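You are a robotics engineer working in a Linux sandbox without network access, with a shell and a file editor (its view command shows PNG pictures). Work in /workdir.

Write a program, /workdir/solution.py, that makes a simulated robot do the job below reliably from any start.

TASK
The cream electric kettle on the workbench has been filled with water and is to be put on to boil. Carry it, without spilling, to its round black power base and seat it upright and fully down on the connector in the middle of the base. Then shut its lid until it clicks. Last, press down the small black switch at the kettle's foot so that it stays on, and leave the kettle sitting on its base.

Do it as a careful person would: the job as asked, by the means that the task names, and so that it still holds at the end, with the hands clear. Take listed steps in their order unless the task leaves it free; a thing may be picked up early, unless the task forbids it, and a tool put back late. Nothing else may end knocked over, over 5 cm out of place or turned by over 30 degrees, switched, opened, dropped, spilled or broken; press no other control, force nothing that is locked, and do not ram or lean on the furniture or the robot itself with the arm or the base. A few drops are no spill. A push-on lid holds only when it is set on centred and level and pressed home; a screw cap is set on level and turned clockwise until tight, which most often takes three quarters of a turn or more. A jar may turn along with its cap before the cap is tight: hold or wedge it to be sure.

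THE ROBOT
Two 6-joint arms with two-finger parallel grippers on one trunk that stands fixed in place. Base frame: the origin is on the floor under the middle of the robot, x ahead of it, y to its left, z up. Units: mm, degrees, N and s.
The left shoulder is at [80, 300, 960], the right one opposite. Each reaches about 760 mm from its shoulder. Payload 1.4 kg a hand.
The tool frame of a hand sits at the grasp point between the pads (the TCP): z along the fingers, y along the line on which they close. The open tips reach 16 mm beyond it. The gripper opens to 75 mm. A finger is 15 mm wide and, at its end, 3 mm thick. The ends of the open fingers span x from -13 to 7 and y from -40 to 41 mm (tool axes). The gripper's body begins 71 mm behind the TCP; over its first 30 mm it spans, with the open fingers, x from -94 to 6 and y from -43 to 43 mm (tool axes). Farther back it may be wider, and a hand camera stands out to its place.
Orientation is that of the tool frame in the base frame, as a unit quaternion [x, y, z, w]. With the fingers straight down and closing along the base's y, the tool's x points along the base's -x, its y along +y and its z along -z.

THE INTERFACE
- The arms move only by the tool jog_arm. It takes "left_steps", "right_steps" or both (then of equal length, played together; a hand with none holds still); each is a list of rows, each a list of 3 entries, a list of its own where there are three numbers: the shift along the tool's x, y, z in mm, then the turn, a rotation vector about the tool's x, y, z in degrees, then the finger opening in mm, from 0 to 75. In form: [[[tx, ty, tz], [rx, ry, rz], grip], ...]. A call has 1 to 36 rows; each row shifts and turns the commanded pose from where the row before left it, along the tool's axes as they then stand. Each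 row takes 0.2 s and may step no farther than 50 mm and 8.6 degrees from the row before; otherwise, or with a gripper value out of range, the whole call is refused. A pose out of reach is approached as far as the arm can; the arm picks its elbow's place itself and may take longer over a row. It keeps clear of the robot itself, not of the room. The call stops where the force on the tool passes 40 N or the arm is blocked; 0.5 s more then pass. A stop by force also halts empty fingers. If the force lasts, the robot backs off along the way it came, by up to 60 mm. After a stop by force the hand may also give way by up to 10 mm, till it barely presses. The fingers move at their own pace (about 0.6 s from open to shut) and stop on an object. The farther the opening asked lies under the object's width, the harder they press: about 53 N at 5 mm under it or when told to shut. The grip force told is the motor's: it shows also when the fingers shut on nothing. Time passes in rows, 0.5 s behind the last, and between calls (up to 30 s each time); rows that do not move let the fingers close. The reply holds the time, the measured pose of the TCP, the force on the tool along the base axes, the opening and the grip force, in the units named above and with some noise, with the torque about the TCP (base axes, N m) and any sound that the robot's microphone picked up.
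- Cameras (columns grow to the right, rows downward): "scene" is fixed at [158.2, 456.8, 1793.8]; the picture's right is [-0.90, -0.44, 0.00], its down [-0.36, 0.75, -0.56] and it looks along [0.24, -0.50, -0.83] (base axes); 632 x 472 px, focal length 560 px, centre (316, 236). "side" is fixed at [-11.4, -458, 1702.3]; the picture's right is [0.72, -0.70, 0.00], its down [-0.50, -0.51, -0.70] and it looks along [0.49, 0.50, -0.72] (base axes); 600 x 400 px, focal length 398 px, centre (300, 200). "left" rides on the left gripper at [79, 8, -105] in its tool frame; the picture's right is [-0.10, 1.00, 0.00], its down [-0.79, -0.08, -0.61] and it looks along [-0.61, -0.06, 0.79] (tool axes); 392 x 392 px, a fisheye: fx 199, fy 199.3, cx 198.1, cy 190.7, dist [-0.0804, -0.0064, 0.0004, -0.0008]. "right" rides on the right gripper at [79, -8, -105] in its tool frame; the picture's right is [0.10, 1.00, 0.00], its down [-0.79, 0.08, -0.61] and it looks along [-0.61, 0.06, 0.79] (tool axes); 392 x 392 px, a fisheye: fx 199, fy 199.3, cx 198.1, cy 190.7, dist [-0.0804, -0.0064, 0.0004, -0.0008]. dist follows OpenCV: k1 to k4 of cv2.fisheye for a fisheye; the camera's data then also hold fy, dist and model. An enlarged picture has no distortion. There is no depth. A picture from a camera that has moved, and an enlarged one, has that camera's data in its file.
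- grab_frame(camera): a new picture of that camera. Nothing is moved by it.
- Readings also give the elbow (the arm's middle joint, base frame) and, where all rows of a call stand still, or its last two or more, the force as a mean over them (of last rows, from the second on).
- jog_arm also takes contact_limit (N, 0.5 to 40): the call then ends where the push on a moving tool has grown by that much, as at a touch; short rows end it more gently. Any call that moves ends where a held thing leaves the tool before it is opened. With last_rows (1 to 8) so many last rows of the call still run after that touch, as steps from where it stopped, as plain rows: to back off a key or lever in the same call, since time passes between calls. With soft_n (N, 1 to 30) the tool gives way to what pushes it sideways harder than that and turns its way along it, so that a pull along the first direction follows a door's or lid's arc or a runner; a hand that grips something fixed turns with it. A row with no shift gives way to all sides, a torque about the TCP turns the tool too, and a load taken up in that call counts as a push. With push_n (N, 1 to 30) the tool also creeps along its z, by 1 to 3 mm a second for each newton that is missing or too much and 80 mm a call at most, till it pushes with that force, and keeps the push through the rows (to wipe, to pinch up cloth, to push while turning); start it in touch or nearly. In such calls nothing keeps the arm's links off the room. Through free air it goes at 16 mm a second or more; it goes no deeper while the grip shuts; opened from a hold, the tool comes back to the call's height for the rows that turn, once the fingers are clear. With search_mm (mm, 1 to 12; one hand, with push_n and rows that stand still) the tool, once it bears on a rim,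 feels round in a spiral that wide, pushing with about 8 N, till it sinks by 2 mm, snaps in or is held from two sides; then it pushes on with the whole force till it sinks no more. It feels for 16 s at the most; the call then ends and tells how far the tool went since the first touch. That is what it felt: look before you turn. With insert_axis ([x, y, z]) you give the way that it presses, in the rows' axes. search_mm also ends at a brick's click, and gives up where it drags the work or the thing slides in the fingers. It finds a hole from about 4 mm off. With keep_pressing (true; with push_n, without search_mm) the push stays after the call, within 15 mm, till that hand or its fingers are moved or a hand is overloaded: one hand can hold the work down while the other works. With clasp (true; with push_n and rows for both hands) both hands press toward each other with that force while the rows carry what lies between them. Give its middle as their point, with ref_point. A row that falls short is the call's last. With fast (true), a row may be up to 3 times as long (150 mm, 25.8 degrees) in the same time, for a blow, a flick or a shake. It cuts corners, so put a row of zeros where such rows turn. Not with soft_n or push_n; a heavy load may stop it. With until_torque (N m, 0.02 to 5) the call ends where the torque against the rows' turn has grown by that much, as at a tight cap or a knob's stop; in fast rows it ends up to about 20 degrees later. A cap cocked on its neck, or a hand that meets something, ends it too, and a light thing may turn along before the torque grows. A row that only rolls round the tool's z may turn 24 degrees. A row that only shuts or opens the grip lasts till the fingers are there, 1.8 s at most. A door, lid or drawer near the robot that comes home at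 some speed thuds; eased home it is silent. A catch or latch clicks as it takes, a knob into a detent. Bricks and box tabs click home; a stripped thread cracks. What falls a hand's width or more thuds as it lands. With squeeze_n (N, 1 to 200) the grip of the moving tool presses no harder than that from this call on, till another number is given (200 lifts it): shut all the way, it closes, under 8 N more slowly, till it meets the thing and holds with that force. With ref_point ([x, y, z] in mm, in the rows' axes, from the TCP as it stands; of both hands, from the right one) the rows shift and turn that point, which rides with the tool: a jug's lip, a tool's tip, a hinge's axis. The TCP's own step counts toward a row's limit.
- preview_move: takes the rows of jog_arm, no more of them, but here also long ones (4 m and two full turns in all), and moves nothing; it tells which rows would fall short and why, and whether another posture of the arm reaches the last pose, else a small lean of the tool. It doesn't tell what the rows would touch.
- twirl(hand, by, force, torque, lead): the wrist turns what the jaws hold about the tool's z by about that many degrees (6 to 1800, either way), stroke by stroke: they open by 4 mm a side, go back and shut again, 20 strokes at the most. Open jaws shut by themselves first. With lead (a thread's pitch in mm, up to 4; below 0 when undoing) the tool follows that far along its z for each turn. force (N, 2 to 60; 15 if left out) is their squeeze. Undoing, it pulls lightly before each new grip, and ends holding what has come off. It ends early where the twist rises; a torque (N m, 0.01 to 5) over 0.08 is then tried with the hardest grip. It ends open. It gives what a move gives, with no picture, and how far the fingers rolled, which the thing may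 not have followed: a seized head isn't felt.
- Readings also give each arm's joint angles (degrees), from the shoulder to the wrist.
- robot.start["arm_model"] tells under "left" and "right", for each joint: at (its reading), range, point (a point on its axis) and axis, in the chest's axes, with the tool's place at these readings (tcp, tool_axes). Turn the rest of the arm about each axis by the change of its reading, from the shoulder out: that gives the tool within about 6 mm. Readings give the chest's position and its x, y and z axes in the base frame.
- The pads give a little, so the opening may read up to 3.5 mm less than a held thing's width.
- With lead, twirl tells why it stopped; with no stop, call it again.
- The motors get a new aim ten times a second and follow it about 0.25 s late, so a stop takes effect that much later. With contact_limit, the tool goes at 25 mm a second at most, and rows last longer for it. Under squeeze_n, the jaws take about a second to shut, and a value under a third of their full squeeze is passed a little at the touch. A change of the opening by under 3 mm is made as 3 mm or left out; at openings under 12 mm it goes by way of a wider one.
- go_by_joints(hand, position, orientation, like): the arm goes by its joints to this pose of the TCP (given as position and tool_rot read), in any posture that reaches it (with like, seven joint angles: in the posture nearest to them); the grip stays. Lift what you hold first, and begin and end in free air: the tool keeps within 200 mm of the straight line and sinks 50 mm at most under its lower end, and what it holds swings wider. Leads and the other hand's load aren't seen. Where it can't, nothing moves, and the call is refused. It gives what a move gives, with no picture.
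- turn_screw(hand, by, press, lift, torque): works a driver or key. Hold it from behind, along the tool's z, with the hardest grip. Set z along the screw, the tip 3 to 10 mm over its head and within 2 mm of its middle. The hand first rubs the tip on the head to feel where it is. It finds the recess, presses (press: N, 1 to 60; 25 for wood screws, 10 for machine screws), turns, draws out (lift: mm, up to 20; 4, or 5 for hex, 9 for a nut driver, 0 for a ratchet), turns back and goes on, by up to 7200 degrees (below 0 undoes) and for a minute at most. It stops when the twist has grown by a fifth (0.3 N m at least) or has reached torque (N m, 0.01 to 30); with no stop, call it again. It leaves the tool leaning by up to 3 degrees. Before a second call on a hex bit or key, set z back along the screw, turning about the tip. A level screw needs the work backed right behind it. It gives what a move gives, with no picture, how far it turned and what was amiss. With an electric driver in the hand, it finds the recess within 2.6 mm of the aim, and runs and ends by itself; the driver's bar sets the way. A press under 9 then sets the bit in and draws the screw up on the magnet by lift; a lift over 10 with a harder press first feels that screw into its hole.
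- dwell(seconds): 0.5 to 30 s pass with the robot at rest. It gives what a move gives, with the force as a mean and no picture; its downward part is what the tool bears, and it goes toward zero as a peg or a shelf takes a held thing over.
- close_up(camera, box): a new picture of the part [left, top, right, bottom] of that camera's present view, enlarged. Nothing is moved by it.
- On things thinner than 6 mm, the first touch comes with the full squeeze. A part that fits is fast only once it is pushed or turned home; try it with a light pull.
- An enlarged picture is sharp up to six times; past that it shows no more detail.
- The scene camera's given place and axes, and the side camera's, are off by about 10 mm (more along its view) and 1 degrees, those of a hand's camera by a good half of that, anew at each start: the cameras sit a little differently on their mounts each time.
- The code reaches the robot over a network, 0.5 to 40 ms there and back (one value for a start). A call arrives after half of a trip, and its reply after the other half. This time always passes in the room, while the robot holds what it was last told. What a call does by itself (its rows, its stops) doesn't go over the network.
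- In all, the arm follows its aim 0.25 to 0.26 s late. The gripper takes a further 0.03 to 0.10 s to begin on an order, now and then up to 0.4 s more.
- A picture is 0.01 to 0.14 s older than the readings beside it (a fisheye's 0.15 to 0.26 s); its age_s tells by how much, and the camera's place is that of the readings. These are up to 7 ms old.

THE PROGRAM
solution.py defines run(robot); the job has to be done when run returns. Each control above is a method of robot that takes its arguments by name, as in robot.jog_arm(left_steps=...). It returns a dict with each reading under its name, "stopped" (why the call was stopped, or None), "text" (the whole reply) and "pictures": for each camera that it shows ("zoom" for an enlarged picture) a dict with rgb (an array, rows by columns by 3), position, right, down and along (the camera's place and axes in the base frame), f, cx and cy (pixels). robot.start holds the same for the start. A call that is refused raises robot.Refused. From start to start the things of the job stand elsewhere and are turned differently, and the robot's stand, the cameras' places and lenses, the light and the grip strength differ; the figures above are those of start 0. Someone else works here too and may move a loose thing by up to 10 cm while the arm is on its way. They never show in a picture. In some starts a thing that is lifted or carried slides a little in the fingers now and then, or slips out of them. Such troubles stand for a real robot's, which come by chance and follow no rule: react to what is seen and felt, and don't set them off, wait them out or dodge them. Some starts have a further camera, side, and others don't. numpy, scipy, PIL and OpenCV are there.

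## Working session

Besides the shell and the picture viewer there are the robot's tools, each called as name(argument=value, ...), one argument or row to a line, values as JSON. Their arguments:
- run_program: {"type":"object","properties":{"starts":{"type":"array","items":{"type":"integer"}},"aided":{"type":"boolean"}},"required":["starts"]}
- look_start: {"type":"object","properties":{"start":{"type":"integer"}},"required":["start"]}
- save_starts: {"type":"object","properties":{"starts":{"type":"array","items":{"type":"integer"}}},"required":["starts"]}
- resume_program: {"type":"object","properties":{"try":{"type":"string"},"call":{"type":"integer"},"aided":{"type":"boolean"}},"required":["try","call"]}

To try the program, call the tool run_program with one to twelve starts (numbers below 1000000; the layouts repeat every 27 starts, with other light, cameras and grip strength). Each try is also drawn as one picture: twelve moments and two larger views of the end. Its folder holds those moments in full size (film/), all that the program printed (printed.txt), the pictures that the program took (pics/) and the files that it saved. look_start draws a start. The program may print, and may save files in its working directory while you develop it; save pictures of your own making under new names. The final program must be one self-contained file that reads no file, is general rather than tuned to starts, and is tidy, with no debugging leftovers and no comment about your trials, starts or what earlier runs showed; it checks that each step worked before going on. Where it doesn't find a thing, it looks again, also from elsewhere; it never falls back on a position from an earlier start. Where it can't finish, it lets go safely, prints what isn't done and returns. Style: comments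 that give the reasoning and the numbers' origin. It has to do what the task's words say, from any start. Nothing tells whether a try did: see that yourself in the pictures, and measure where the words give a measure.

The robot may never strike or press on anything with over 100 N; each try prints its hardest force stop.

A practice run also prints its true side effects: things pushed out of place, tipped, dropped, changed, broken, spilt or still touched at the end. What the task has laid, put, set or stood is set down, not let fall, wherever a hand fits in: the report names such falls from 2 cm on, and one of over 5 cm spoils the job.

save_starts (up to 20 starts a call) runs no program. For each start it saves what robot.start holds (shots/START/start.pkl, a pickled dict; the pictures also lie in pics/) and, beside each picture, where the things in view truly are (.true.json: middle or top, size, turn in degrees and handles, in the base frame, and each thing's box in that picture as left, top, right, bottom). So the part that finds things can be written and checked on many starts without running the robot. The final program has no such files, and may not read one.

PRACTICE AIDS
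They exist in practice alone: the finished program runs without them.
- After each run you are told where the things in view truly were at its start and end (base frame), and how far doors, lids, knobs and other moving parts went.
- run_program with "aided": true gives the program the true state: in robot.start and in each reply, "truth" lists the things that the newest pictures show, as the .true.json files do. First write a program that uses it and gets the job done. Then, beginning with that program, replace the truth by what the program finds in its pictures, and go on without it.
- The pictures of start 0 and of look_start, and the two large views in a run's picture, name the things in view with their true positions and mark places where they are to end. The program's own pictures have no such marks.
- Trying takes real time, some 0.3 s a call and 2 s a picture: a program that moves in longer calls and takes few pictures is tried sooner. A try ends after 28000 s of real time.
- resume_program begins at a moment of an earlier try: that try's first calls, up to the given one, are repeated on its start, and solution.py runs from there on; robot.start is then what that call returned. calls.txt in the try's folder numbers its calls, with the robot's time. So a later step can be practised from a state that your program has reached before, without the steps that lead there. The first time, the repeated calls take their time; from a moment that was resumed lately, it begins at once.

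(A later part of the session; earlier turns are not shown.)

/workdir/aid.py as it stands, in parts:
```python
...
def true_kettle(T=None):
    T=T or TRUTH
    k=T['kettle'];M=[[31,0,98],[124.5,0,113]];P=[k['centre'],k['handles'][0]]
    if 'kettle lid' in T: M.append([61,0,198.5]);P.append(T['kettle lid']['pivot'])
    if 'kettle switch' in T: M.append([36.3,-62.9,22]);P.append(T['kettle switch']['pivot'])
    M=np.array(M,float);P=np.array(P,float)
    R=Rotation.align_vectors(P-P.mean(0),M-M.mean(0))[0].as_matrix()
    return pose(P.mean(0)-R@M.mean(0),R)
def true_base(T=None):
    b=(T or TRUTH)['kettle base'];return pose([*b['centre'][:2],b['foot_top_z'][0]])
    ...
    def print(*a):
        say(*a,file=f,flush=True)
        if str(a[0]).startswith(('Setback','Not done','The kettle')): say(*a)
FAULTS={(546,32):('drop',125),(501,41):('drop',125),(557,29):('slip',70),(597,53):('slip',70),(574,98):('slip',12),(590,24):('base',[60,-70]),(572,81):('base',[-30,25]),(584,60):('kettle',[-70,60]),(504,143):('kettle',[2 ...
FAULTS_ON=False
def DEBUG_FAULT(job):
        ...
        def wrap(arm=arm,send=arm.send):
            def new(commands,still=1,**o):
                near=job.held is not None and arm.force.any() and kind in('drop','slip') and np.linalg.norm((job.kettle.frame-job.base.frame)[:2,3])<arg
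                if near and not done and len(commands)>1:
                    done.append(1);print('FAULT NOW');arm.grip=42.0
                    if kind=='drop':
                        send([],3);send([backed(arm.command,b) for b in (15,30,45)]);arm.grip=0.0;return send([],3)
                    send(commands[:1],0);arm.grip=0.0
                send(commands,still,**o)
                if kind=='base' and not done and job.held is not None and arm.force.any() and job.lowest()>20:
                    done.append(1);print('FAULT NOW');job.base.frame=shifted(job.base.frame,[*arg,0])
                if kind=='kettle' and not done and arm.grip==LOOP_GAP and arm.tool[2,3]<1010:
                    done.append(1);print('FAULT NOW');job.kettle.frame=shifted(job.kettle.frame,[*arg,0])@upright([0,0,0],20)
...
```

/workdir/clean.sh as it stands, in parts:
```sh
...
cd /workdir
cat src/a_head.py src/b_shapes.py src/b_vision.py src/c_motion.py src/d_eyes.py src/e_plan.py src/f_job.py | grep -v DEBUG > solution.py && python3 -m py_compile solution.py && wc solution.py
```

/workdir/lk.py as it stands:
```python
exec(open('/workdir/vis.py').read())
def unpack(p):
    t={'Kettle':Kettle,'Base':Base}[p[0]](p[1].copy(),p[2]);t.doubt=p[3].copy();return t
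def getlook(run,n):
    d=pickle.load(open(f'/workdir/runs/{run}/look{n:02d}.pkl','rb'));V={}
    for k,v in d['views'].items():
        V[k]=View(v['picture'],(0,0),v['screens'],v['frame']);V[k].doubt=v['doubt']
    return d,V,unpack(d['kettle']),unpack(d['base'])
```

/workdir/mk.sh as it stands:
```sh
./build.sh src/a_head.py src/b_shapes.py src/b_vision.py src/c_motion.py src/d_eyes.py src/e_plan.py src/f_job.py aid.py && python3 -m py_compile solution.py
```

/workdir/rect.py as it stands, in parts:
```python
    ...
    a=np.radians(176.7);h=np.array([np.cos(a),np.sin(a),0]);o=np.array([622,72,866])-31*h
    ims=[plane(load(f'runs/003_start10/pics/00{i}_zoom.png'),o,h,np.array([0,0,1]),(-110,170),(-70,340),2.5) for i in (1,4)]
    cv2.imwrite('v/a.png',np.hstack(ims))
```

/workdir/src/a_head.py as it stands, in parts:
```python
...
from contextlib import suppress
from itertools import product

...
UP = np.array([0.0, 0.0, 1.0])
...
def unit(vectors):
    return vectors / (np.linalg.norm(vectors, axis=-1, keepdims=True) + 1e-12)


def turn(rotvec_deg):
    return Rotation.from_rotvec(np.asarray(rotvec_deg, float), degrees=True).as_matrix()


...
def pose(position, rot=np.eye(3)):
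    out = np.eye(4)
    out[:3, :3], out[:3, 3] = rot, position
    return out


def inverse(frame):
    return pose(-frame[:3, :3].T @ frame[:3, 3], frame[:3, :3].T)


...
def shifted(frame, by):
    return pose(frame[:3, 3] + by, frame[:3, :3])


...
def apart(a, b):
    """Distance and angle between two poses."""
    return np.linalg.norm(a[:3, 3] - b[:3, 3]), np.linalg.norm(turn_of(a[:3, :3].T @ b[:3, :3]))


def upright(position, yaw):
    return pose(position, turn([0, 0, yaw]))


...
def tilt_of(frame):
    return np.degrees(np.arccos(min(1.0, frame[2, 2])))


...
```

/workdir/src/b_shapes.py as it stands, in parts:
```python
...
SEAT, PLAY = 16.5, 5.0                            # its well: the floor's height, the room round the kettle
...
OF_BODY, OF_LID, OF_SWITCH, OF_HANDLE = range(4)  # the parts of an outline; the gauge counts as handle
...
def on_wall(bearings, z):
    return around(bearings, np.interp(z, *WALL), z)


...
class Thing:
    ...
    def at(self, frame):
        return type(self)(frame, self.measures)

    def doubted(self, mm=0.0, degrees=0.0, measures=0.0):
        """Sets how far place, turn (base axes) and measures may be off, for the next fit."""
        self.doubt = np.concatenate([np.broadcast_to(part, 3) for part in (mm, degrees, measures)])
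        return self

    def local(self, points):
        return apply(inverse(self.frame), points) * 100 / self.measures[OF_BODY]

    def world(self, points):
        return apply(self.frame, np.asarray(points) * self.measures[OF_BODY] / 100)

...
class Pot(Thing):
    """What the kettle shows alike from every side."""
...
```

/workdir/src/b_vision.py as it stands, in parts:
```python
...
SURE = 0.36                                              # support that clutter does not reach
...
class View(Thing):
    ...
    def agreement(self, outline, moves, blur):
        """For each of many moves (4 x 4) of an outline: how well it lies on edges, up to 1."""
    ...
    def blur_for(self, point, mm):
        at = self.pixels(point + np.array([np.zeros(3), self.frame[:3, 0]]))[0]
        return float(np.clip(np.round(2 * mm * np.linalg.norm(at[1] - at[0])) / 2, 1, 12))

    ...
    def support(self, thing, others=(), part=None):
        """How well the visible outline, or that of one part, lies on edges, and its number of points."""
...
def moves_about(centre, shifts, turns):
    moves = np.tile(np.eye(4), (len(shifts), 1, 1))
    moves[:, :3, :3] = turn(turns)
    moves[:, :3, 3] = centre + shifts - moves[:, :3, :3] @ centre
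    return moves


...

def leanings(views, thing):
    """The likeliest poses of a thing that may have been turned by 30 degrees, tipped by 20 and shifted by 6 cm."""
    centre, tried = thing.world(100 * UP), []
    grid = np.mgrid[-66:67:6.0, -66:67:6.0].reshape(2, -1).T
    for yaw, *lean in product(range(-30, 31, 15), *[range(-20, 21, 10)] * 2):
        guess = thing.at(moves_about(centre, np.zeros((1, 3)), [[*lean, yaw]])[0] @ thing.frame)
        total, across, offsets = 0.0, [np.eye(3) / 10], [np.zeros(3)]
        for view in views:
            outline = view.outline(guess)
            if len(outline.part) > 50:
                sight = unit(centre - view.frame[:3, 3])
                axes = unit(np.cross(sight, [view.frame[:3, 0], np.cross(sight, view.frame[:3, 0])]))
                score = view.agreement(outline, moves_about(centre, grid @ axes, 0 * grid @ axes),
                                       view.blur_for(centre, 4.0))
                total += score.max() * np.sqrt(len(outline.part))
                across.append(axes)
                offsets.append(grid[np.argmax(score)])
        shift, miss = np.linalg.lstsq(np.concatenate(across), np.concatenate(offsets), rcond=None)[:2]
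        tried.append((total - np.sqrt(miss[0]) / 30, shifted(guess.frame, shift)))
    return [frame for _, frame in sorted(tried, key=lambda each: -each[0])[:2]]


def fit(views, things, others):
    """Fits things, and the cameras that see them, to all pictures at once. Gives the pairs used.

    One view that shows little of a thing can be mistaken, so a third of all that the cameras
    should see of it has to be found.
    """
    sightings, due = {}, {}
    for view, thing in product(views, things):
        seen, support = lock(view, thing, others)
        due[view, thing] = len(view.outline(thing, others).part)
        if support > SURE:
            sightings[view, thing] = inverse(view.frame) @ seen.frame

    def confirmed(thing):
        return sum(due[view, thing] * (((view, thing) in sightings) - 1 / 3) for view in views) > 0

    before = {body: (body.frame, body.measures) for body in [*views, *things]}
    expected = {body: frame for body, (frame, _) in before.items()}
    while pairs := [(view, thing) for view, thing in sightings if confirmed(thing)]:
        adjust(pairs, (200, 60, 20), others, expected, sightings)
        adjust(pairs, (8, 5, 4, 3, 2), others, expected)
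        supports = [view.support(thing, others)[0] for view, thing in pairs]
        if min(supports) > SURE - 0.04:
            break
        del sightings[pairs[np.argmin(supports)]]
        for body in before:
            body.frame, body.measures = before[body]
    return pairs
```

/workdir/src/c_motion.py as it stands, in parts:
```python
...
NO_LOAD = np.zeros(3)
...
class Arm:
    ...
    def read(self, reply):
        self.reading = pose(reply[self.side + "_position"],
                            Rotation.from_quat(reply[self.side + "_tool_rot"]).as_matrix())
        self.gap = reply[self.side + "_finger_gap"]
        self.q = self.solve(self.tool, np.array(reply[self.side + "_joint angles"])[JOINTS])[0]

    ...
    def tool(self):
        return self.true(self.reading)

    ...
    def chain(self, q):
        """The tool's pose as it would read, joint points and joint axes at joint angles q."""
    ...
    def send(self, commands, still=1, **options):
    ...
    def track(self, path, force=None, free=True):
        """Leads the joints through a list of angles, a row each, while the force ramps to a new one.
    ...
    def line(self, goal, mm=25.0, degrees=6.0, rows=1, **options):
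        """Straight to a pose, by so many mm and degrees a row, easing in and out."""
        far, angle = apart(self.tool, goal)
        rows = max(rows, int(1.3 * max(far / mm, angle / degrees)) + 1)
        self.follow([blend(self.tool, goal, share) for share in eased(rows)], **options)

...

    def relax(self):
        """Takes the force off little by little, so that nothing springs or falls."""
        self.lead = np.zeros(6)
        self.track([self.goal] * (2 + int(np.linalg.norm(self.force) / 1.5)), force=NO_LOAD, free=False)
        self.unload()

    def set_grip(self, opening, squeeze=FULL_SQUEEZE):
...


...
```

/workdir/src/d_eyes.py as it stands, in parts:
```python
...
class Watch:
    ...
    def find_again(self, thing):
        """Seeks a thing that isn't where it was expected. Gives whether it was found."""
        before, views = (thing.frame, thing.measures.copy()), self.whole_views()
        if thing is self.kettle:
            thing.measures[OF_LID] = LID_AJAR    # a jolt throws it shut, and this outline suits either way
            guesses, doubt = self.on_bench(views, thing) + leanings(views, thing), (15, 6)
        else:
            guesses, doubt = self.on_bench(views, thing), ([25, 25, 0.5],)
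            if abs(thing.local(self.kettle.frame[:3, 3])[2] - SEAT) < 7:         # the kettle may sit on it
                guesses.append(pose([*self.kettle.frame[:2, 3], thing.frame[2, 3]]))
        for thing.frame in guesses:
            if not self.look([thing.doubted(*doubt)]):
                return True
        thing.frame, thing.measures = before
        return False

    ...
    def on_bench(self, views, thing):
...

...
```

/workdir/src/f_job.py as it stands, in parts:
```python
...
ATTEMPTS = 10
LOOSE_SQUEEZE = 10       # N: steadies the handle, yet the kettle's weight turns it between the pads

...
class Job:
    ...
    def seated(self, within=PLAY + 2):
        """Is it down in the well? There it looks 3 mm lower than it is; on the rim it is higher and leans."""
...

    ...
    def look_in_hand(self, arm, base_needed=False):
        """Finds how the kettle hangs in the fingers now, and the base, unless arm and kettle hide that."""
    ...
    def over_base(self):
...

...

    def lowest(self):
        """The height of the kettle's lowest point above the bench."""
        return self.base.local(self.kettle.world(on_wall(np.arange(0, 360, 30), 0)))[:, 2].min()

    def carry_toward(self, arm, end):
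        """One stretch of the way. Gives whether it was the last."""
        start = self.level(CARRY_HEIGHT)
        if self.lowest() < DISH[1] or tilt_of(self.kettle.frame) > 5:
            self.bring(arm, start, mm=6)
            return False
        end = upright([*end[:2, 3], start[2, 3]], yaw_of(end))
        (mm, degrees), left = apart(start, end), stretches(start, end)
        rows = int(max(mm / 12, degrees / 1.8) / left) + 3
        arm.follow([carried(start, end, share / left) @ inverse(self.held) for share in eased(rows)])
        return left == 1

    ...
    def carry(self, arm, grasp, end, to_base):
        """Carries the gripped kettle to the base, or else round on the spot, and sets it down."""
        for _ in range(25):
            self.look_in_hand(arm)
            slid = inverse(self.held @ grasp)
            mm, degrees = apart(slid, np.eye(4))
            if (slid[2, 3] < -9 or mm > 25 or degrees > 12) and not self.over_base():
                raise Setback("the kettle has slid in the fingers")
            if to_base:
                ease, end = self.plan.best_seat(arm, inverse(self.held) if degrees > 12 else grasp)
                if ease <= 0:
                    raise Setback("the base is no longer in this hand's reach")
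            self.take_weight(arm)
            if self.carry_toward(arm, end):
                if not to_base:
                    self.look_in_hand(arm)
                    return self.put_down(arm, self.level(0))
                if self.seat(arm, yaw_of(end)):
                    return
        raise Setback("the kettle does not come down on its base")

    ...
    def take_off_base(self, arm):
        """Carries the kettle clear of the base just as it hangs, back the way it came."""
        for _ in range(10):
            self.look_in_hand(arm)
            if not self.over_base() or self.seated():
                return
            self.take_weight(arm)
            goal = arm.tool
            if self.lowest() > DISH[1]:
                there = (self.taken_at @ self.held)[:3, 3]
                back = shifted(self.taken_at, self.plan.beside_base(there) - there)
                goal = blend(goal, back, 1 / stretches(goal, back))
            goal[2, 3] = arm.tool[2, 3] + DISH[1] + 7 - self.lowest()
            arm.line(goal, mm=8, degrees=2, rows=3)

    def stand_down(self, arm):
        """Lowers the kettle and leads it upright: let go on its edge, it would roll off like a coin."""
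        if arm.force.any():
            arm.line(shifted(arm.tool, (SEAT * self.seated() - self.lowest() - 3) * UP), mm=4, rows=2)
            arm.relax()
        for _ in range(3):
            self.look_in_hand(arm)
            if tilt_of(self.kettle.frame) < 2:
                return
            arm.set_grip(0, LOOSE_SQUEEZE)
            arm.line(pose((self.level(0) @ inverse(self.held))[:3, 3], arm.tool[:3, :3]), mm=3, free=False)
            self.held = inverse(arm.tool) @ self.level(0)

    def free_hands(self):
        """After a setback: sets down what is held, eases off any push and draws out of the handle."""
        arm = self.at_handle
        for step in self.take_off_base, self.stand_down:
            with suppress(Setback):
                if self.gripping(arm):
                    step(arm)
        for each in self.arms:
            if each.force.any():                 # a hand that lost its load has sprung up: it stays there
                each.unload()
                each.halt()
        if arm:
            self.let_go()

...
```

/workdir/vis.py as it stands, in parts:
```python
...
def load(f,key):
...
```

```bash
cd /workdir && cat > lean2.py <<'EOF'
def placed(views, guess, span):
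    """How well a thing turned so suits the pictures when shifted by up to a span, and its pose there."""
    centre = guess.world(100 * UP)
    grid = np.mgrid[-span:span + 1:6.0, -span:span + 1:6.0].reshape(2, -1).T
    grid = grid[np.hypot(*grid.T) <= span]
    total, across, offsets = 0.0, [np.eye(3) / 10], [np.zeros(3)]
    for view in views:
        outline = view.outline(guess)
        if len(outline.part) > MINPTS:
            sight = unit(centre - view.frame[:3, 3])
            axes = unit(np.cross(sight, [view.frame[:3, 0], np.cross(sight, view.frame[:3, 0])]))
            score = view.agreement(outline, moves_about(centre, grid @ axes, 0 * grid @ axes),
                                   view.blur_for(centre, 4.0))
            total += score.max() * np.sqrt(len(outline.part))
            across.append(axes)
            offsets.append(grid[np.argmax(score)])
    across, offsets = np.concatenate(across), np.concatenate(offsets)
    shift = np.linalg.lstsq(across, offsets, rcond=None)[0]
    return total - np.linalg.norm(across @ shift - offsets) / 30, shifted(guess.frame, shift)
MINPTS=30
def likeliest(views, guesses, span, count):
    return [frame for _, frame in sorted((placed(views, guess, span) for guess in guesses), key=lambda each: -each[0])[:count]]

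def leanings2(views, thing, bench):
    centre = np.r_[thing.world(100 * UP)[:2], bench + 120]
    leans = [turn([x, y, 0]) for x, y in product(range(-40, 41, 10), repeat=2) if np.hypot(x, y) < 48]
    bodies = likeliest(views, [Pot(pose(centre, lean) @ pose(-100 * UP), thing.measures) for lean in leans], 102, 2)
    global BODIES; BODIES=bodies
    return likeliest(views, [thing.at(body @ upright([0, 0, 0], yaw)) for body in bodies for yaw in range(0, 360, 12)], 30, 2)
EOF
cat > t23.py <<'EOF'
exec(open('/workdir/lk.py').read());exec(open(sys.argv[1]).read())
C=pickle.load(open('/tmp/tilted.pkl','rb'))
def mk(v,key='picture'):
    V=View(v.get(key,v['picture']),(0,0),v['screens'],v['frame']);V.doubt=v['doubt'];return V
tot=[0,0]
part=int(sys.argv[3]) if len(sys.argv)>3 else None
for i,(c,d) in enumerate(C.items()):
    if part is not None and i%2!=part: continue
    for drop in ([None,'side'] if 'side' in d['views'] else [None]):
        vs={k:v for k,v in d['views'].items() if k!=drop}
        K,B=unpack(d['kettle']),unpack(d['base']);K.measures[1]=3
        T=shifted(true_kettle(d['truth']),B.frame[:3,3]-true_base(d['truth'])[:3,3])
        t0=time.process_time();V=[mk(v) for v in vs.values()]
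        G=leanings(V,K) if sys.argv[2]=='old' else leanings2(V,K,B.frame[2,3])
        dt=time.process_time()-t0;res=[]
        for g in G:
            K.frame=g;K.doubted(15,6);V=[mk(v,'zoom') for v in vs.values()]
            pairs=fit(V,[K],[K,B])
            f,p=np.transpose([v.support(K,[B],OF_HANDLE) for v,_ in pairs]+[(0,5)]);ok=np.average(f,weights=p)>SURE-0.04
            res.append((np.round(apart(g,T)).tolist(),np.round(apart(K.frame,T)).tolist() if ok else '-'))
            if ok: break
        good=ok and apart(K.frame,T)[0]<15 and apart(K.frame,T)[1]<8
        tot[0]+=good;tot[1]+=1
        if not good or len(res)>1: print(c,drop,round(tilt_of(T)),f'{dt:.0f}s',res,'OK' if good else 'WRONG' if ok else 'MISS',*([[(round(apart(b,T)[0]),round(np.degrees(np.arccos(min(1,b[:3,2]@T[:3,2]))))) for b in BODIES]] if sys.argv[2]!='old' else []),flush=True)
print(tot,f'{dt:.0f}s')
EOF
export OMP_NUM_THREADS=1 OPENBLAS_NUM_THREADS=1; (python3 t23.py lean2.py old > /tmp/o.txt 2>&1 & python3 t23.py lean2.py new > /tmp/n.txt 2>&1; wait); cat /tmp/o.txt | cut -c1-150; echo; cat /tmp/n.txt | cut -c1-170
```

```text
016_start1:16 None 17 4s [([180.0, 82.0], '-'), ([237.0, 96.0], '-')] MISS
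016_start1:16 side 17 3s [([170.0, 53.0], '-'), ([207.0, 96.0], '-')] MISS
019_start1:28 None 14 3s [([186.0, 11.0], [160.0, 1.0])] WRONG
022_start13:12 None 14 4s [([203.0, 53.0], '-'), ([231.0, 34.0], '-')] MISS
022_start13:16 None 14 3s [([202.0, 18.0], '-'), ([225.0, 25.0], '-')] MISS
022_start7:12 None 17 3s [([298.0, 48.0], '-'), ([319.0, 34.0], '-')] MISS
025_start12:16 None 41 5s [([52.0, 24.0], '-'), ([44.0, 23.0], '-')] MISS
025_start12:16 side 41 4s [([62.0, 24.0], '-'), ([46.0, 23.0], '-')] MISS
025_start12:19 None 41 5s [([32.0, 23.0], '-'), ([36.0, 29.0], '-')] MISS
025_start12:19 side 41 4s [([29.0, 23.0], '-'), ([40.0, 29.0], '-')] MISS
025_start12:22 None 41 5s [([47.0, 23.0], '-'), ([54.0, 24.0], '-')] MISS
025_start12:22 side 41 4s [([66.0, 24.0], '-'), ([47.0, 23.0], '-')] MISS
025_start12:25 None 41 5s [([44.0, 24.0], '-'), ([41.0, 23.0], '-')] MISS
025_start12:25 side 41 4s [([59.0, 24.0], '-'), ([44.0, 23.0], '-')] MISS
025_start7:12 None 18 4s [([294.0, 54.0], '-'), ([219.0, 18.0], '-')] MISS
025_start7:12 side 18 3s [([373.0, 50.0], '-'), ([365.0, 50.0], '-')] MISS
025_start7:15 None 18 4s [([188.0, 38.0], '-'), ([249.0, 35.0], '-')] MISS
025_start7:15 side 18 3s [([259.0, 35.0], '-'), ([190.0, 38.0], '-')] MISS
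025_start7:18 None 18 4s [([234.0, 10.0], '-'), ([270.0, 76.0], '-')] MISS
025_start7:18 side 18 3s [([289.0, 76.0], '-'), ([360.0, 59.0], '-')] MISS
029_start2030:10 None 41 4s [([146.0, 86.0], '-'), ([95.0, 94.0], '-')] MISS
029_start2030:10 side 41 3s [([145.0, 86.0], '-'), ([92.0, 95.0], '-')] MISS
029_start2030:16 None 44 4s [([88.0, 95.0], '-'), ([82.0, 102.0], '-')] MISS
029_start2030:16 side 44 3s [([90.0, 95.0], '-'), ([84.0, 102.0], '-')] MISS
029_start2030:19 None 11 5s [([81.0, 80.0], '-'), ([58.0, 85.0], '-')] MISS
029_start2030:19 side 11 4s [([109.0, 41.0], '-'), ([81.0, 80.0], '-')] MISS
029_start2030:23 None 11 5s [([245.0, 91.0], '-'), ([221.0, 88.0], '-')] MISS
029_start2030:23 side 11 3s [([246.0, 91.0], '-'), ([223.0, 88.0], '-')] MISS
[np.int64(23), 51] 3s

016_start1:16 None 17 2s [([141.0, 37.0], '-'), ([146.0, 114.0], '-')] MISS [(149, 31), (153, 20)]
016_start1:16 side 17 2s [([131.0, 28.0], '-'), ([162.0, 31.0], '-')] MISS [(160, 23), (150, 19)]
018_start1:9 None 13 2s [([62.0, 164.0], '-'), ([76.0, 172.0], '-')] MISS [(82, 18), (82, 22)]
019_start1:28 None 14 2s [([163.0, 161.0], '-'), ([161.0, 125.0], '-')] MISS [(159, 19), (139, 23)]
022_start7:12 None 17 2s [([47.0, 31.0], '-'), ([58.0, 32.0], '-')] MISS [(45, 31), (65, 46)]
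025_start12:16 side 41 2s [([31.0, 16.0], '-'), ([19.0, 12.0], [10.0, 4.0])] OK [(32, 12), (36, 11)]
025_start12:22 side 41 2s [([34.0, 16.0], [19.0, 5.0])] WRONG [(34, 12), (48, 33)]
025_start12:25 side 41 2s [([25.0, 16.0], '-'), ([13.0, 12.0], '-')] MISS [(25, 12), (26, 11)]
[np.int64(44), 51] 2s
```

```bash
cd /workdir && export OMP_NUM_THREADS=1 OPENBLAS_NUM_THREADS=1
sed -e 's/view.blur_for(centre, 4.0))/view.blur_for(centre, 4.0)) - 0.05 * np.sum(grid ** 2, 1) \/ span ** 2/' -e 's/102, 2)/102, 4)/' -e 's/, 30, 2)/, 30, 3)/' lean2.py > lean3.py
sed -e 's/MINPTS=30/MINPTS=20/' -e 's/, 30, 3)/, 48, 3)/' lean3.py > lean4.py
(python3 t23.py lean3.py new > /tmp/o.txt 2>&1 & python3 t23.py lean4.py new > /tmp/n.txt 2>&1; wait); cat /tmp/o.txt | cut -c1-190; echo; cat /tmp/n.txt | cut -c1-190
```

```text
016_start1:16 None 17 3s [([128.0, 39.0], '-'), ([105.0, 93.0], '-'), ([102.0, 152.0], '-')] MISS [(149, 31), (141, 26), (199, 23), (102, 19)]
016_start1:16 side 17 2s [([142.0, 28.0], '-'), ([146.0, 160.0], '-'), ([155.0, 31.0], '-')] MISS [(150, 19), (160, 23), (197, 31), (183, 44)]
019_start1:28 None 14 2s [([197.0, 151.0], '-'), ([195.0, 175.0], '-'), ([195.0, 164.0], '-')] MISS [(159, 19), (139, 23), (191, 29), (198, 38)]
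022_start7:12 None 17 3s [([47.0, 31.0], '-'), ([56.0, 32.0], '-'), ([138.0, 65.0], '-')] MISS [(126, 16), (132, 21), (125, 26), (45, 31)]
025_start12:25 side 41 3s [([25.0, 16.0], '-'), ([13.0, 12.0], '-'), ([16.0, 75.0], '-')] MISS [(26, 11), (25, 12), (28, 24), (34, 30)]
025_start7:12 None 18 4s [([28.0, 29.0], '-'), ([37.0, 28.0], '-'), ([33.0, 63.0], '-')] MISS [(33, 28), (53, 50), (41, 31), (51, 19)]
025_start7:12 side 18 3s [([44.0, 32.0], '-'), ([40.0, 36.0], '-'), ([48.0, 32.0], '-')] MISS [(109, 36), (52, 19), (58, 50), (45, 31)]
025_start7:15 None 18 4s [([31.0, 24.0], '-'), ([33.0, 62.0], '-'), ([37.0, 29.0], '-')] MISS [(49, 28), (48, 31), (49, 28), (44, 23)]
025_start7:15 side 18 3s [([41.0, 24.0], '-'), ([52.0, 81.0], '-'), ([35.0, 29.0], '-')] MISS [(117, 36), (57, 31), (111, 27), (53, 23)]
025_start7:18 None 18 4s [([52.0, 23.0], '-'), ([54.0, 24.0], '-'), ([35.0, 29.0], '-')] MISS [(46, 38), (42, 28), (57, 23), (50, 41)]
[np.int64(41), 51] 3s

016_start1:16 None 17 4s [([99.0, 174.0], '-'), ([104.0, 31.0], '-'), ([111.0, 39.0], '-')] MISS [(121, 26), (172, 43), (97, 29), (184, 29)]
016_start1:16 side 17 3s [([68.0, 104.0], '-'), ([68.0, 79.0], '-'), ([59.0, 113.0], '-')] MISS [(183, 44), (175, 43), (141, 41), (70, 61)]
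018_start1:9 None 13 3s [([46.0, 175.0], '-'), ([46.0, 173.0], '-'), ([57.0, 127.0], '-')] MISS [(63, 9), (58, 4), (82, 18), (82, 22)]
019_start1:28 None 14 3s [([195.0, 151.0], '-'), ([195.0, 175.0], '-'), ([193.0, 130.0], '-')] MISS [(159, 19), (139, 23), (191, 29), (198, 38)]
022_start7:12 None 17 4s [([47.0, 31.0], '-'), ([136.0, 65.0], '-'), ([58.0, 32.0], '-')] MISS [(126, 16), (132, 21), (125, 26), (45, 31)]
025_start12:25 side 41 4s [([25.0, 16.0], '-'), ([13.0, 12.0], '-'), ([16.0, 75.0], '-')] MISS [(26, 11), (25, 12), (28, 24), (34, 30)]
025_start7:12 None 18 5s [([29.0, 29.0], '-'), ([31.0, 63.0], '-'), ([45.0, 28.0], '-')] MISS [(33, 28), (53, 50), (41, 31), (51, 19)]
025_start7:12 side 18 4s [([44.0, 32.0], '-'), ([40.0, 36.0], '-'), ([48.0, 32.0], '-')] MISS [(109, 36), (52, 19), (58, 50), (45, 31)]
025_start7:15 None 18 6s [([29.0, 24.0], '-'), ([30.0, 62.0], '-'), ([39.0, 29.0], '-')] MISS [(49, 28), (48, 31), (49, 28), (44, 23)]
025_start7:15 side 18 4s [([52.0, 81.0], '-'), ([41.0, 24.0], '-'), ([35.0, 29.0], '-')] MISS [(117, 36), (57, 31), (111, 27), (53, 23)]
025_start7:18 None 18 6s [([50.0, 23.0], '-'), ([47.0, 24.0], '-'), ([32.0, 29.0], '-')] MISS [(46, 38), (42, 28), (57, 23), (50, 41)]
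025_start7:18 side 18 4s [([34.0, 23.0], [14.0, 8.0])] WRONG [(67, 5), (46, 23), (49, 38), (44, 23)]
026_start12:20 side 10 3s [([12.0, 147.0], '-'), ([8.0, 159.0], '-'), ([12.0, 171.0], '-')] MISS [(20, 5), (22, 15), (42, 13), (81, 22)]
026_start12:32 side 16 3s [([17.0, 15.0], '-'), ([20.0, 7.0], [1.0, 1.0])] OK [(52, 3), (16, 7), (32, 13), (19, 9)]
[np.int64(38), 51] 4s
```

```bash
cd /workdir && awk '$2>50 && $2<82' runs/028_start2028/calls.txt | grep -v "grab\|close" | tr '\n' ';'; echo; python3 - <<'EOF'
import cv2,os,numpy as np
d='/workdir/runs/028_start2028'
T={int(l.split()[0]):float(l.split()[1]) for l in open(d+'/calls.txt') if l.split()[0].isdigit()}
ims=[]
for x in sorted(os.listdir(d+'/pics')):
    n=int(x.split('_')[0])
    if x.endswith('zoom.png') and 50<T.get(n,0)<82:
        im=cv2.imread(d+'/pics/'+x);s=300/max(im.shape[:2]);im=cv2.resize(im,None,fx=s,fy=s,interpolation=cv2.INTER_AREA)
        o=np.zeros((300,300,3),np.uint8);o[:im.shape[0],:im.shape[1]]=im
        cv2.putText(o,f'{n} {T[n]}',(3,15),0,0.5,(255,255,255),1);ims.append(o)
ims=ims[:12]
while len(ims)%4: ims.append(ims[0]*0)
cv2.imwrite('/workdir/v/b2028.png',np.vstack([np.hstack(ims[i:i+4]) for i in range(0,len(ims),4)]))
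EOF
```

```text
49 52.0 s jog_arm;54 55.7 s jog_arm;63 60.5 s jog_arm;64 63.5 s jog_arm;69 65.7 s jog_arm;70 68.4 s jog_arm;75 70.7 s jog_arm;76 73.2 s jog_arm;77 78.8 s jog_arm;78 79.6 s go_by_joints;
```

View /workdir/v/b2028.png

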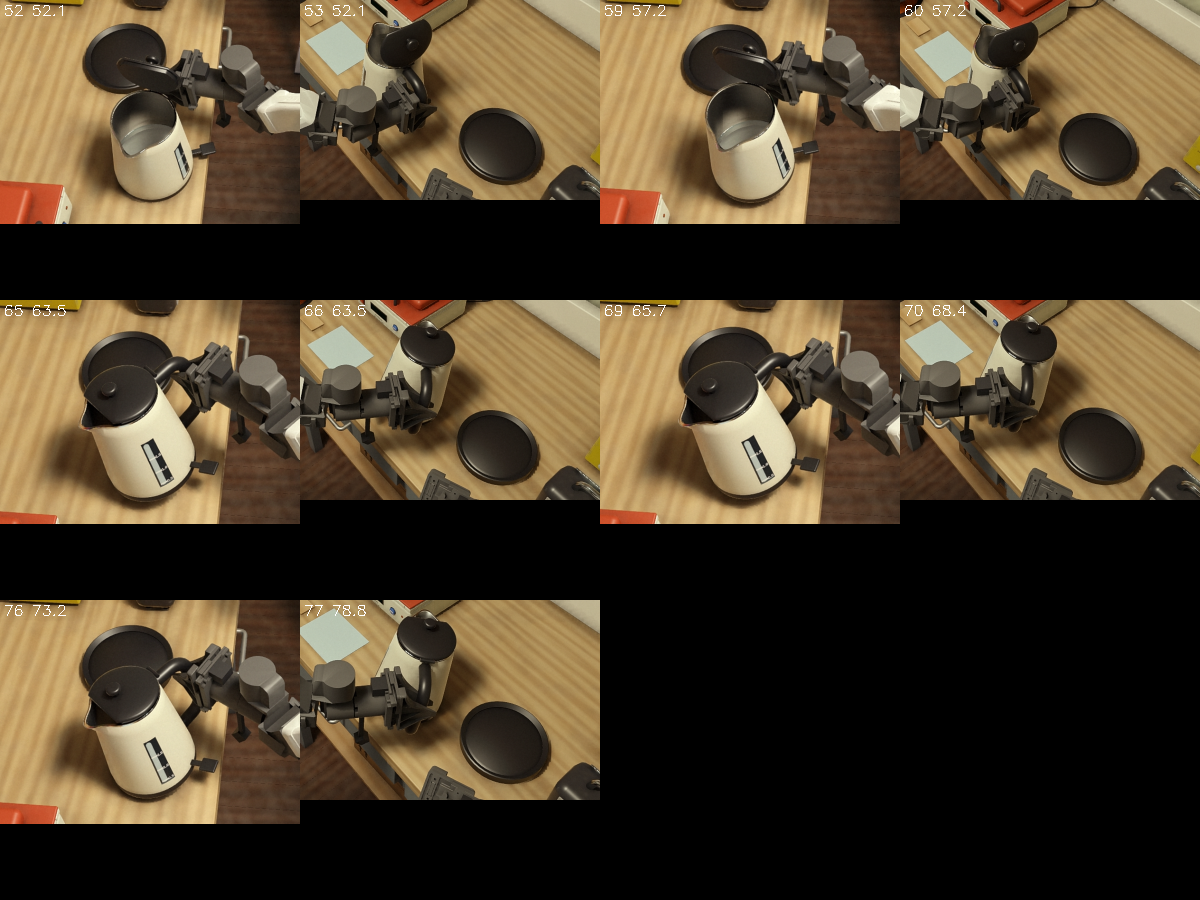

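```bash
cd /workdir && awk '$2>76 && $2<150' runs/028_start2028/calls.txt | grep -v "grab\|close" | sed 's/ s jog_arm//' | tr '\n' ';'
```

```text
77 78.8;78 79.6 s go_by_joints;79 82.0;80 82.7 s go_by_joints;85 86.6;86 91.2;91 94.4;96 97.0;101 98.9;102 100.8;107 102.8;108 103.7;113 105.5;114 106.8;119 110.6;120 112.7;125 116.1;130 119.2;135 122.6;140 126.0;145 127.8;146 129.5;147 130.2 s go_by_joints;156 133.6;157 136.1;158 141.3;159 142.0 s go_by_joints;160 144.4;161 145.1 s go_by_joints;
```

```bash
cd /workdir && cat > /tmp/e2.py <<'EOF'
def rep(p,a,b):
    s=open(p).read();assert s.count(a)==1,(p,a,s.count(a));open(p,'w').write(s.replace(a,b))
def btw(p,a,b,new):
    s=open(p).read();i=s.index(a);j=s.index(b,i);open(p,'w').write(s[:i]+new+s[j:])
btw('src/b_vision.py','def leanings(','def fit(','''def likeliest(views, guesses, span):
    """Shifts each guess, by a span at most, to where it suits the pictures; gives the two best poses."""
    grid, tried = np.mgrid[-span:span + 1:6.0, -span:span + 1:6.0].reshape(2, -1).T, []
    for guess in guesses:
        centre = guess.world(100 * UP)
        total, across, offsets = 0.0, [np.eye(3) / 10], [np.zeros(3)]
        for view in views:
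            outline = view.outline(guess)
            if len(outline.part) > 30:
                sight = unit(centre - view.frame[:3, 3])
                axes = unit(np.cross(sight, [view.frame[:3, 0], np.cross(sight, view.frame[:3, 0])]))
                score = view.agreement(outline, moves_about(centre, grid @ axes, 0 * grid @ axes),
                                       view.blur_for(centre, 4.0))
                total += score.max() * np.sqrt(len(outline.part))
                across.append(axes)
                offsets.append(grid[np.argmax(score)])
        shift, miss = np.linalg.lstsq(np.concatenate(across), np.concatenate(offsets), rcond=None)[:2]
        tried.append((total - np.sqrt(miss.sum()) / 30, shifted(guess.frame, shift)))
    return [frame for _, frame in sorted(tried, key=lambda each: -each[0])[:2]]


def leanings(views, kettle):
    """Likely poses of a kettle that has tipped: first near its last pose, then by its body alone, turned any way."""
    def about_middle(rot):
        return pose(kettle.world(100 * UP), rot) @ pose(-100 * UP)

    yield from likeliest(views, [kettle.at(about_middle(turn(by) @ kettle.frame[:3, :3]))
                                 for by in product(*[range(-20, 21, 10)] * 2, range(-30, 31, 15))], 66)
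    bodies = likeliest(views, [Pot(about_middle(turn([*lean, 0])), kettle.measures)
                               for lean in product(range(-40, 41, 10), repeat=2)], 102)
    yield from likeliest(views, [kettle.at(body @ upright([0, 0, 0], yaw))
                                 for body, yaw in product(bodies, range(0, 360, 12))], 30)


''')
rep('src/d_eyes.py','guesses, doubt = self.on_bench(views, thing) + leanings(views, thing), (15, 6)','guesses, doubt = chain(self.on_bench(views, thing), leanings(views, thing.at(thing.frame))), (15, 6)')
rep('src/a_head.py','from itertools import product','from itertools import chain, product')
EOF
python3 /tmp/e2.py; export OMP_NUM_THREADS=1 OPENBLAS_NUM_THREADS=1
sed -i 's/G=leanings(V,K) if/G=list(leanings(V,K.at(K.frame))) if/' t23.py; echo "" > empty.py
(python3 t23.py empty.py old 0 > /tmp/o.txt 2>&1 & python3 t23.py empty.py old 1 > /tmp/n.txt 2>&1; wait); cat /tmp/o.txt /tmp/n.txt | sed 's/\.0//g' | cut -c1-190
```

```text
022_start13:12 None 14 6s [([202, 53], '-'), ([205, 73], '-'), ([205, 67], '-'), ([199, 78], '-')] MISS
022_start7:12 None 17 6s [([316, 47], '-'), ([298, 48], '-'), ([212, 32], '-'), ([217, 56], '-')] MISS
025_start12:19 None 41 9s [([32, 23], '-'), ([37, 29], '-'), ([2, 3], [3, 1])] OK
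025_start12:19 side 41 7s [([29, 23], '-'), ([52, 58], '-'), ([19, 7], [4, 0])] OK
025_start12:25 None 41 9s [([45, 24], '-'), ([41, 23], '-'), ([5, 3], [2, 1])] OK
025_start12:25 side 41 7s [([59, 24], '-'), ([58, 35], '-'), ([24, 16], '-'), ([15, 12], '-')] MISS
025_start7:12 None 18 8s [([293, 54], '-'), ([218, 16], '-'), ([206, 169], '-'), ([203, 21], '-')] MISS
025_start7:12 side 18 6s [([373, 52], '-'), ([373, 50], '-'), ([234, 24], '-'), ([234, 16], '-')] MISS
025_start7:18 None 18 8s [([290, 73], '-'), ([239, 10], '-'), ([185, 59], '-'), ([193, 54], '-')] MISS
025_start7:18 side 18 5s [([289, 76], '-'), ([360, 59], '-'), ([237, 162], '-'), ([232, 174], '-')] MISS
029_start2030:10 None 41 6s [([146, 86], '-'), ([95, 94], '-'), ([34, 11], [2, 1])] OK
029_start2030:10 side 41 5s [([145, 86], '-'), ([87, 90], '-'), ([31, 11], [3, 1])] OK
029_start2030:19 None 11 10s [([81, 80], '-'), ([98, 50], '-'), ([11, 7], [3, 1])] OK
029_start2030:19 side 11 7s [([81, 80], '-'), ([198, 97], '-'), ([16, 7], [2, 1])] OK
[np.int64(18), 25] 7s
016_start1:16 None 17 8s [([186, 82], '-'), ([238, 96], '-'), ([205, 113], '-'), ([209, 172], '-')] MISS
016_start1:16 side 17 6s [([169, 53], '-'), ([209, 96], '-'), ([178, 138], '-'), ([159, 126], '-')] MISS
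019_start1:28 None 14 5s [([187, 11], [160, 1])] WRONG
022_start13:16 None 14 7s [([202, 18], '-'), ([256, 71], '-'), ([165, 37], '-'), ([161, 36], '-')] MISS
025_start12:16 None 41 9s [([52, 24], '-'), ([45, 23], '-'), ([7, 3], [1, 1])] OK
025_start12:16 side 41 7s [([62, 24], '-'), ([46, 23], '-'), ([30, 16], '-'), ([18, 12], '-')] MISS
025_start12:22 None 41 9s [([46, 23], '-'), ([51, 24], '-'), ([11, 3], [2, 1])] OK
025_start12:22 side 41 7s [([64, 24], '-'), ([47, 23], '-'), ([33, 16], [17, 5])] WRONG
025_start7:15 None 18 7s [([250, 35], '-'), ([183, 16], '-'), ([185, 52], '-'), ([185, 63], '-')] MISS
025_start7:15 side 18 5s [([261, 35], '-'), ([184, 40], '-'), ([183, 52], '-'), ([164, 32], '-')] MISS
029_start2030:16 None 44 7s [([88, 95], '-'), ([87, 120], '-'), ([23, 20], '-'), ([9, 9], [3, 1])] OK
029_start2030:16 side 44 5s [([90, 95], '-'), ([104, 87], '-'), ([25, 10], [2, 1])] OK
029_start2030:23 None 11 9s [([245, 91], '-'), ([221, 88], '-'), ([28, 14], [1, 0])] OK
029_start2030:23 side 11 8s [([246, 91], '-'), ([223, 88], '-'), ([32, 138], '-'), ([33, 14], [2, 1])] OK
[np.int64(18), 26] 8s
```

```bash
cd /workdir && cat > /tmp/e3.py <<'EOF'
exec(open('/tmp/e2.py').read().split("btw('src")[0])
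rep('src/b_vision.py','def leanings(views, kettle):','def leanings(views, kettle, bench):')
rep('src/b_vision.py','''    def about_middle(rot):
        return pose(kettle.world(100 * UP), rot) @ pose(-100 * UP)
''','''    def about_middle(rot):                       # carried or fallen, it is about 20 mm off the bench
        return pose([*kettle.world(100 * UP)[:2], bench + 120], rot) @ pose(-100 * UP)
''')
rep('src/d_eyes.py','guesses, doubt = chain(self.on_bench(views, thing), leanings(views, thing.at(thing.frame))), (15, 6)','''tipped = leanings(views, thing.at(thing.frame), self.base.frame[2, 3])
            guesses, doubt = chain(self.on_bench(views, thing), tipped), (15, 6)''')
rep('src/c_motion.py','''    def relax(self):
        """Takes the force off little by little, so that nothing springs or falls."""
        self.lead = np.zeros(6)
        self.track([self.goal] * (2 + int(np.linalg.norm(self.force) / 1.5)), force=NO_LOAD, free=False)
''','''    def relax(self, stay=False):
        """Takes the force off little by little, so that nothing springs or falls: at its goal, or where it is."""
        self.lead, rows = np.zeros(6), 2 + int(np.linalg.norm(self.force) / 1.5)
        self.track(np.linspace(self.goal, self.q if stay else self.goal, rows), force=NO_LOAD, free=False)
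''')
J='src/f_job.py'
rep(J,'''LOOSE_SQUEEZE = 10 ''','''ON_RIM = 18              # degrees: the most that the kettle leans when its foot rests on the base's rim
STEEP = 25               # degrees: leaning more, it is too poorly held to be lifted
LOOSE_SQUEEZE = 10 ''')
rep(J,'''            if (slid[2, 3] < -9 or mm > 25 or degrees > 12) and not self.over_base():
''','''            loose = slid[2, 3] < -9 or mm > 25 or degrees > 12
            if (loose and not self.over_base()) or tilt_of(self.kettle.frame) > STEEP:
''')
rep(J,'''            if not self.over_base() or self.seated():
''','''            if not self.over_base() or self.seated() or tilt_of(self.kettle.frame) > STEEP:
''')
btw(J,'    def lowest(self):','    def carry_toward','''    def heel(self):
        """The lowest point of the kettle's foot."""
        return min(self.kettle.world(on_wall(np.arange(0, 360, 10), 0)), key=lambda point: point[2])

    def lowest(self):
        return self.base.local(self.heel())[2]

''')
btw(J,'''        if arm.force.any():
            arm.line(shifted(arm.tool, (SEAT''','    def free_hands','''        if arm.force.any():
            height = self.lowest() - SEAT * self.seated()
            if height > 3:
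                arm.line(shifted(arm.tool, -(height + 3) * UP), mm=4, rows=2)
            arm.relax(stay=height <= 3)
        for _ in range(5):
            self.look_in_hand(arm)
            lean = tilt_of(self.kettle.frame)
            if lean < (ON_RIM if self.over_base() else 2):
                return
            back = turn(min(lean, 15) * unit(np.cross(self.kettle.frame[:3, 2], UP)))
            righted = pose(self.heel(), back) @ pose(-self.heel()) @ self.kettle.frame
            arm.set_grip(0, LOOSE_SQUEEZE)
            arm.line(pose((righted @ inverse(self.held))[:3, 3], arm.tool[:3, :3]), mm=3, free=False)
            self.held = inverse(arm.tool) @ righted

''')
EOF
python3 /tmp/e3.py && ./mk.sh; export OMP_NUM_THREADS=1 OPENBLAS_NUM_THREADS=1
sed -i 's/leanings(V,K.at(K.frame)))/leanings(V,K.at(K.frame),B.frame[2,3]))/' t23.py
(python3 t23.py empty.py old 0 > /tmp/o.txt 2>&1 & python3 t23.py empty.py old 1 > /tmp/n.txt 2>&1; wait); cat /tmp/o.txt /tmp/n.txt | sed 's/\.0//g' | grep -v OK | cut -c1-150
```

```text
022_start7:12 None 17 7s [([133, 53], '-'), ([188, 53], '-'), ([46, 25], '-'), ([31, 33], '-')] MISS
025_start12:25 side 41 8s [([55, 24], '-'), ([42, 23], '-'), ([25, 16], '-'), ([13, 12], '-')] MISS
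025_start7:18 None 18 10s [([89, 18], '-'), ([81, 11], [62, 5])] WRONG
[np.int64(22), 25] 7s
016_start1:16 None 17 8s [([192, 85], '-'), ([128, 66], '-'), ([111, 35], '-'), ([105, 128], '-')] MISS
016_start1:16 side 17 5s [([137, 76], '-'), ([159, 85], '-'), ([109, 21], '-'), ([98, 23], '-')] MISS
019_start1:28 None 14 5s [([172, 10], [159, 1])] WRONG
025_start12:22 side 41 8s [([58, 24], '-'), ([43, 23], '-'), ([34, 16], [19, 5])] WRONG
[np.int64(22), 26] 8s
```

```bash
cd /workdir && python3 - <<'EOF'
import re
s=open('aid.py').read()
s=re.sub(r"FAULTS=\{.*\}\n","FAULTS={(546,32):('long',190),(501,41):('long',190),(597,53):('long',190),(572,81):('long',150),(584,60):('long',150),(455,119):('long',230),(592,130):('long',190)}\n",s)
s=s.replace("FAULTS_ON=False","FAULTS_ON=True").replace("kind in('drop','slip')","kind in('drop','slip','long')")
s=s.replace("                    send(commands[:1],0);arm.grip=0.0\n","""                    if kind=='long':
                        arm.grip=0.0;n=len(commands)//2;send(commands[:n],0);arm.grip=30.0;send(commands[n:n+2],0);arm.grip=0.0;return send(commands[n+1:],still,**o)
                    send(commands[:1],0);arm.grip=0.0
""")
open('aid.py','w').write(s)
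EOF
./mk.sh
```

```text
(no output)
```

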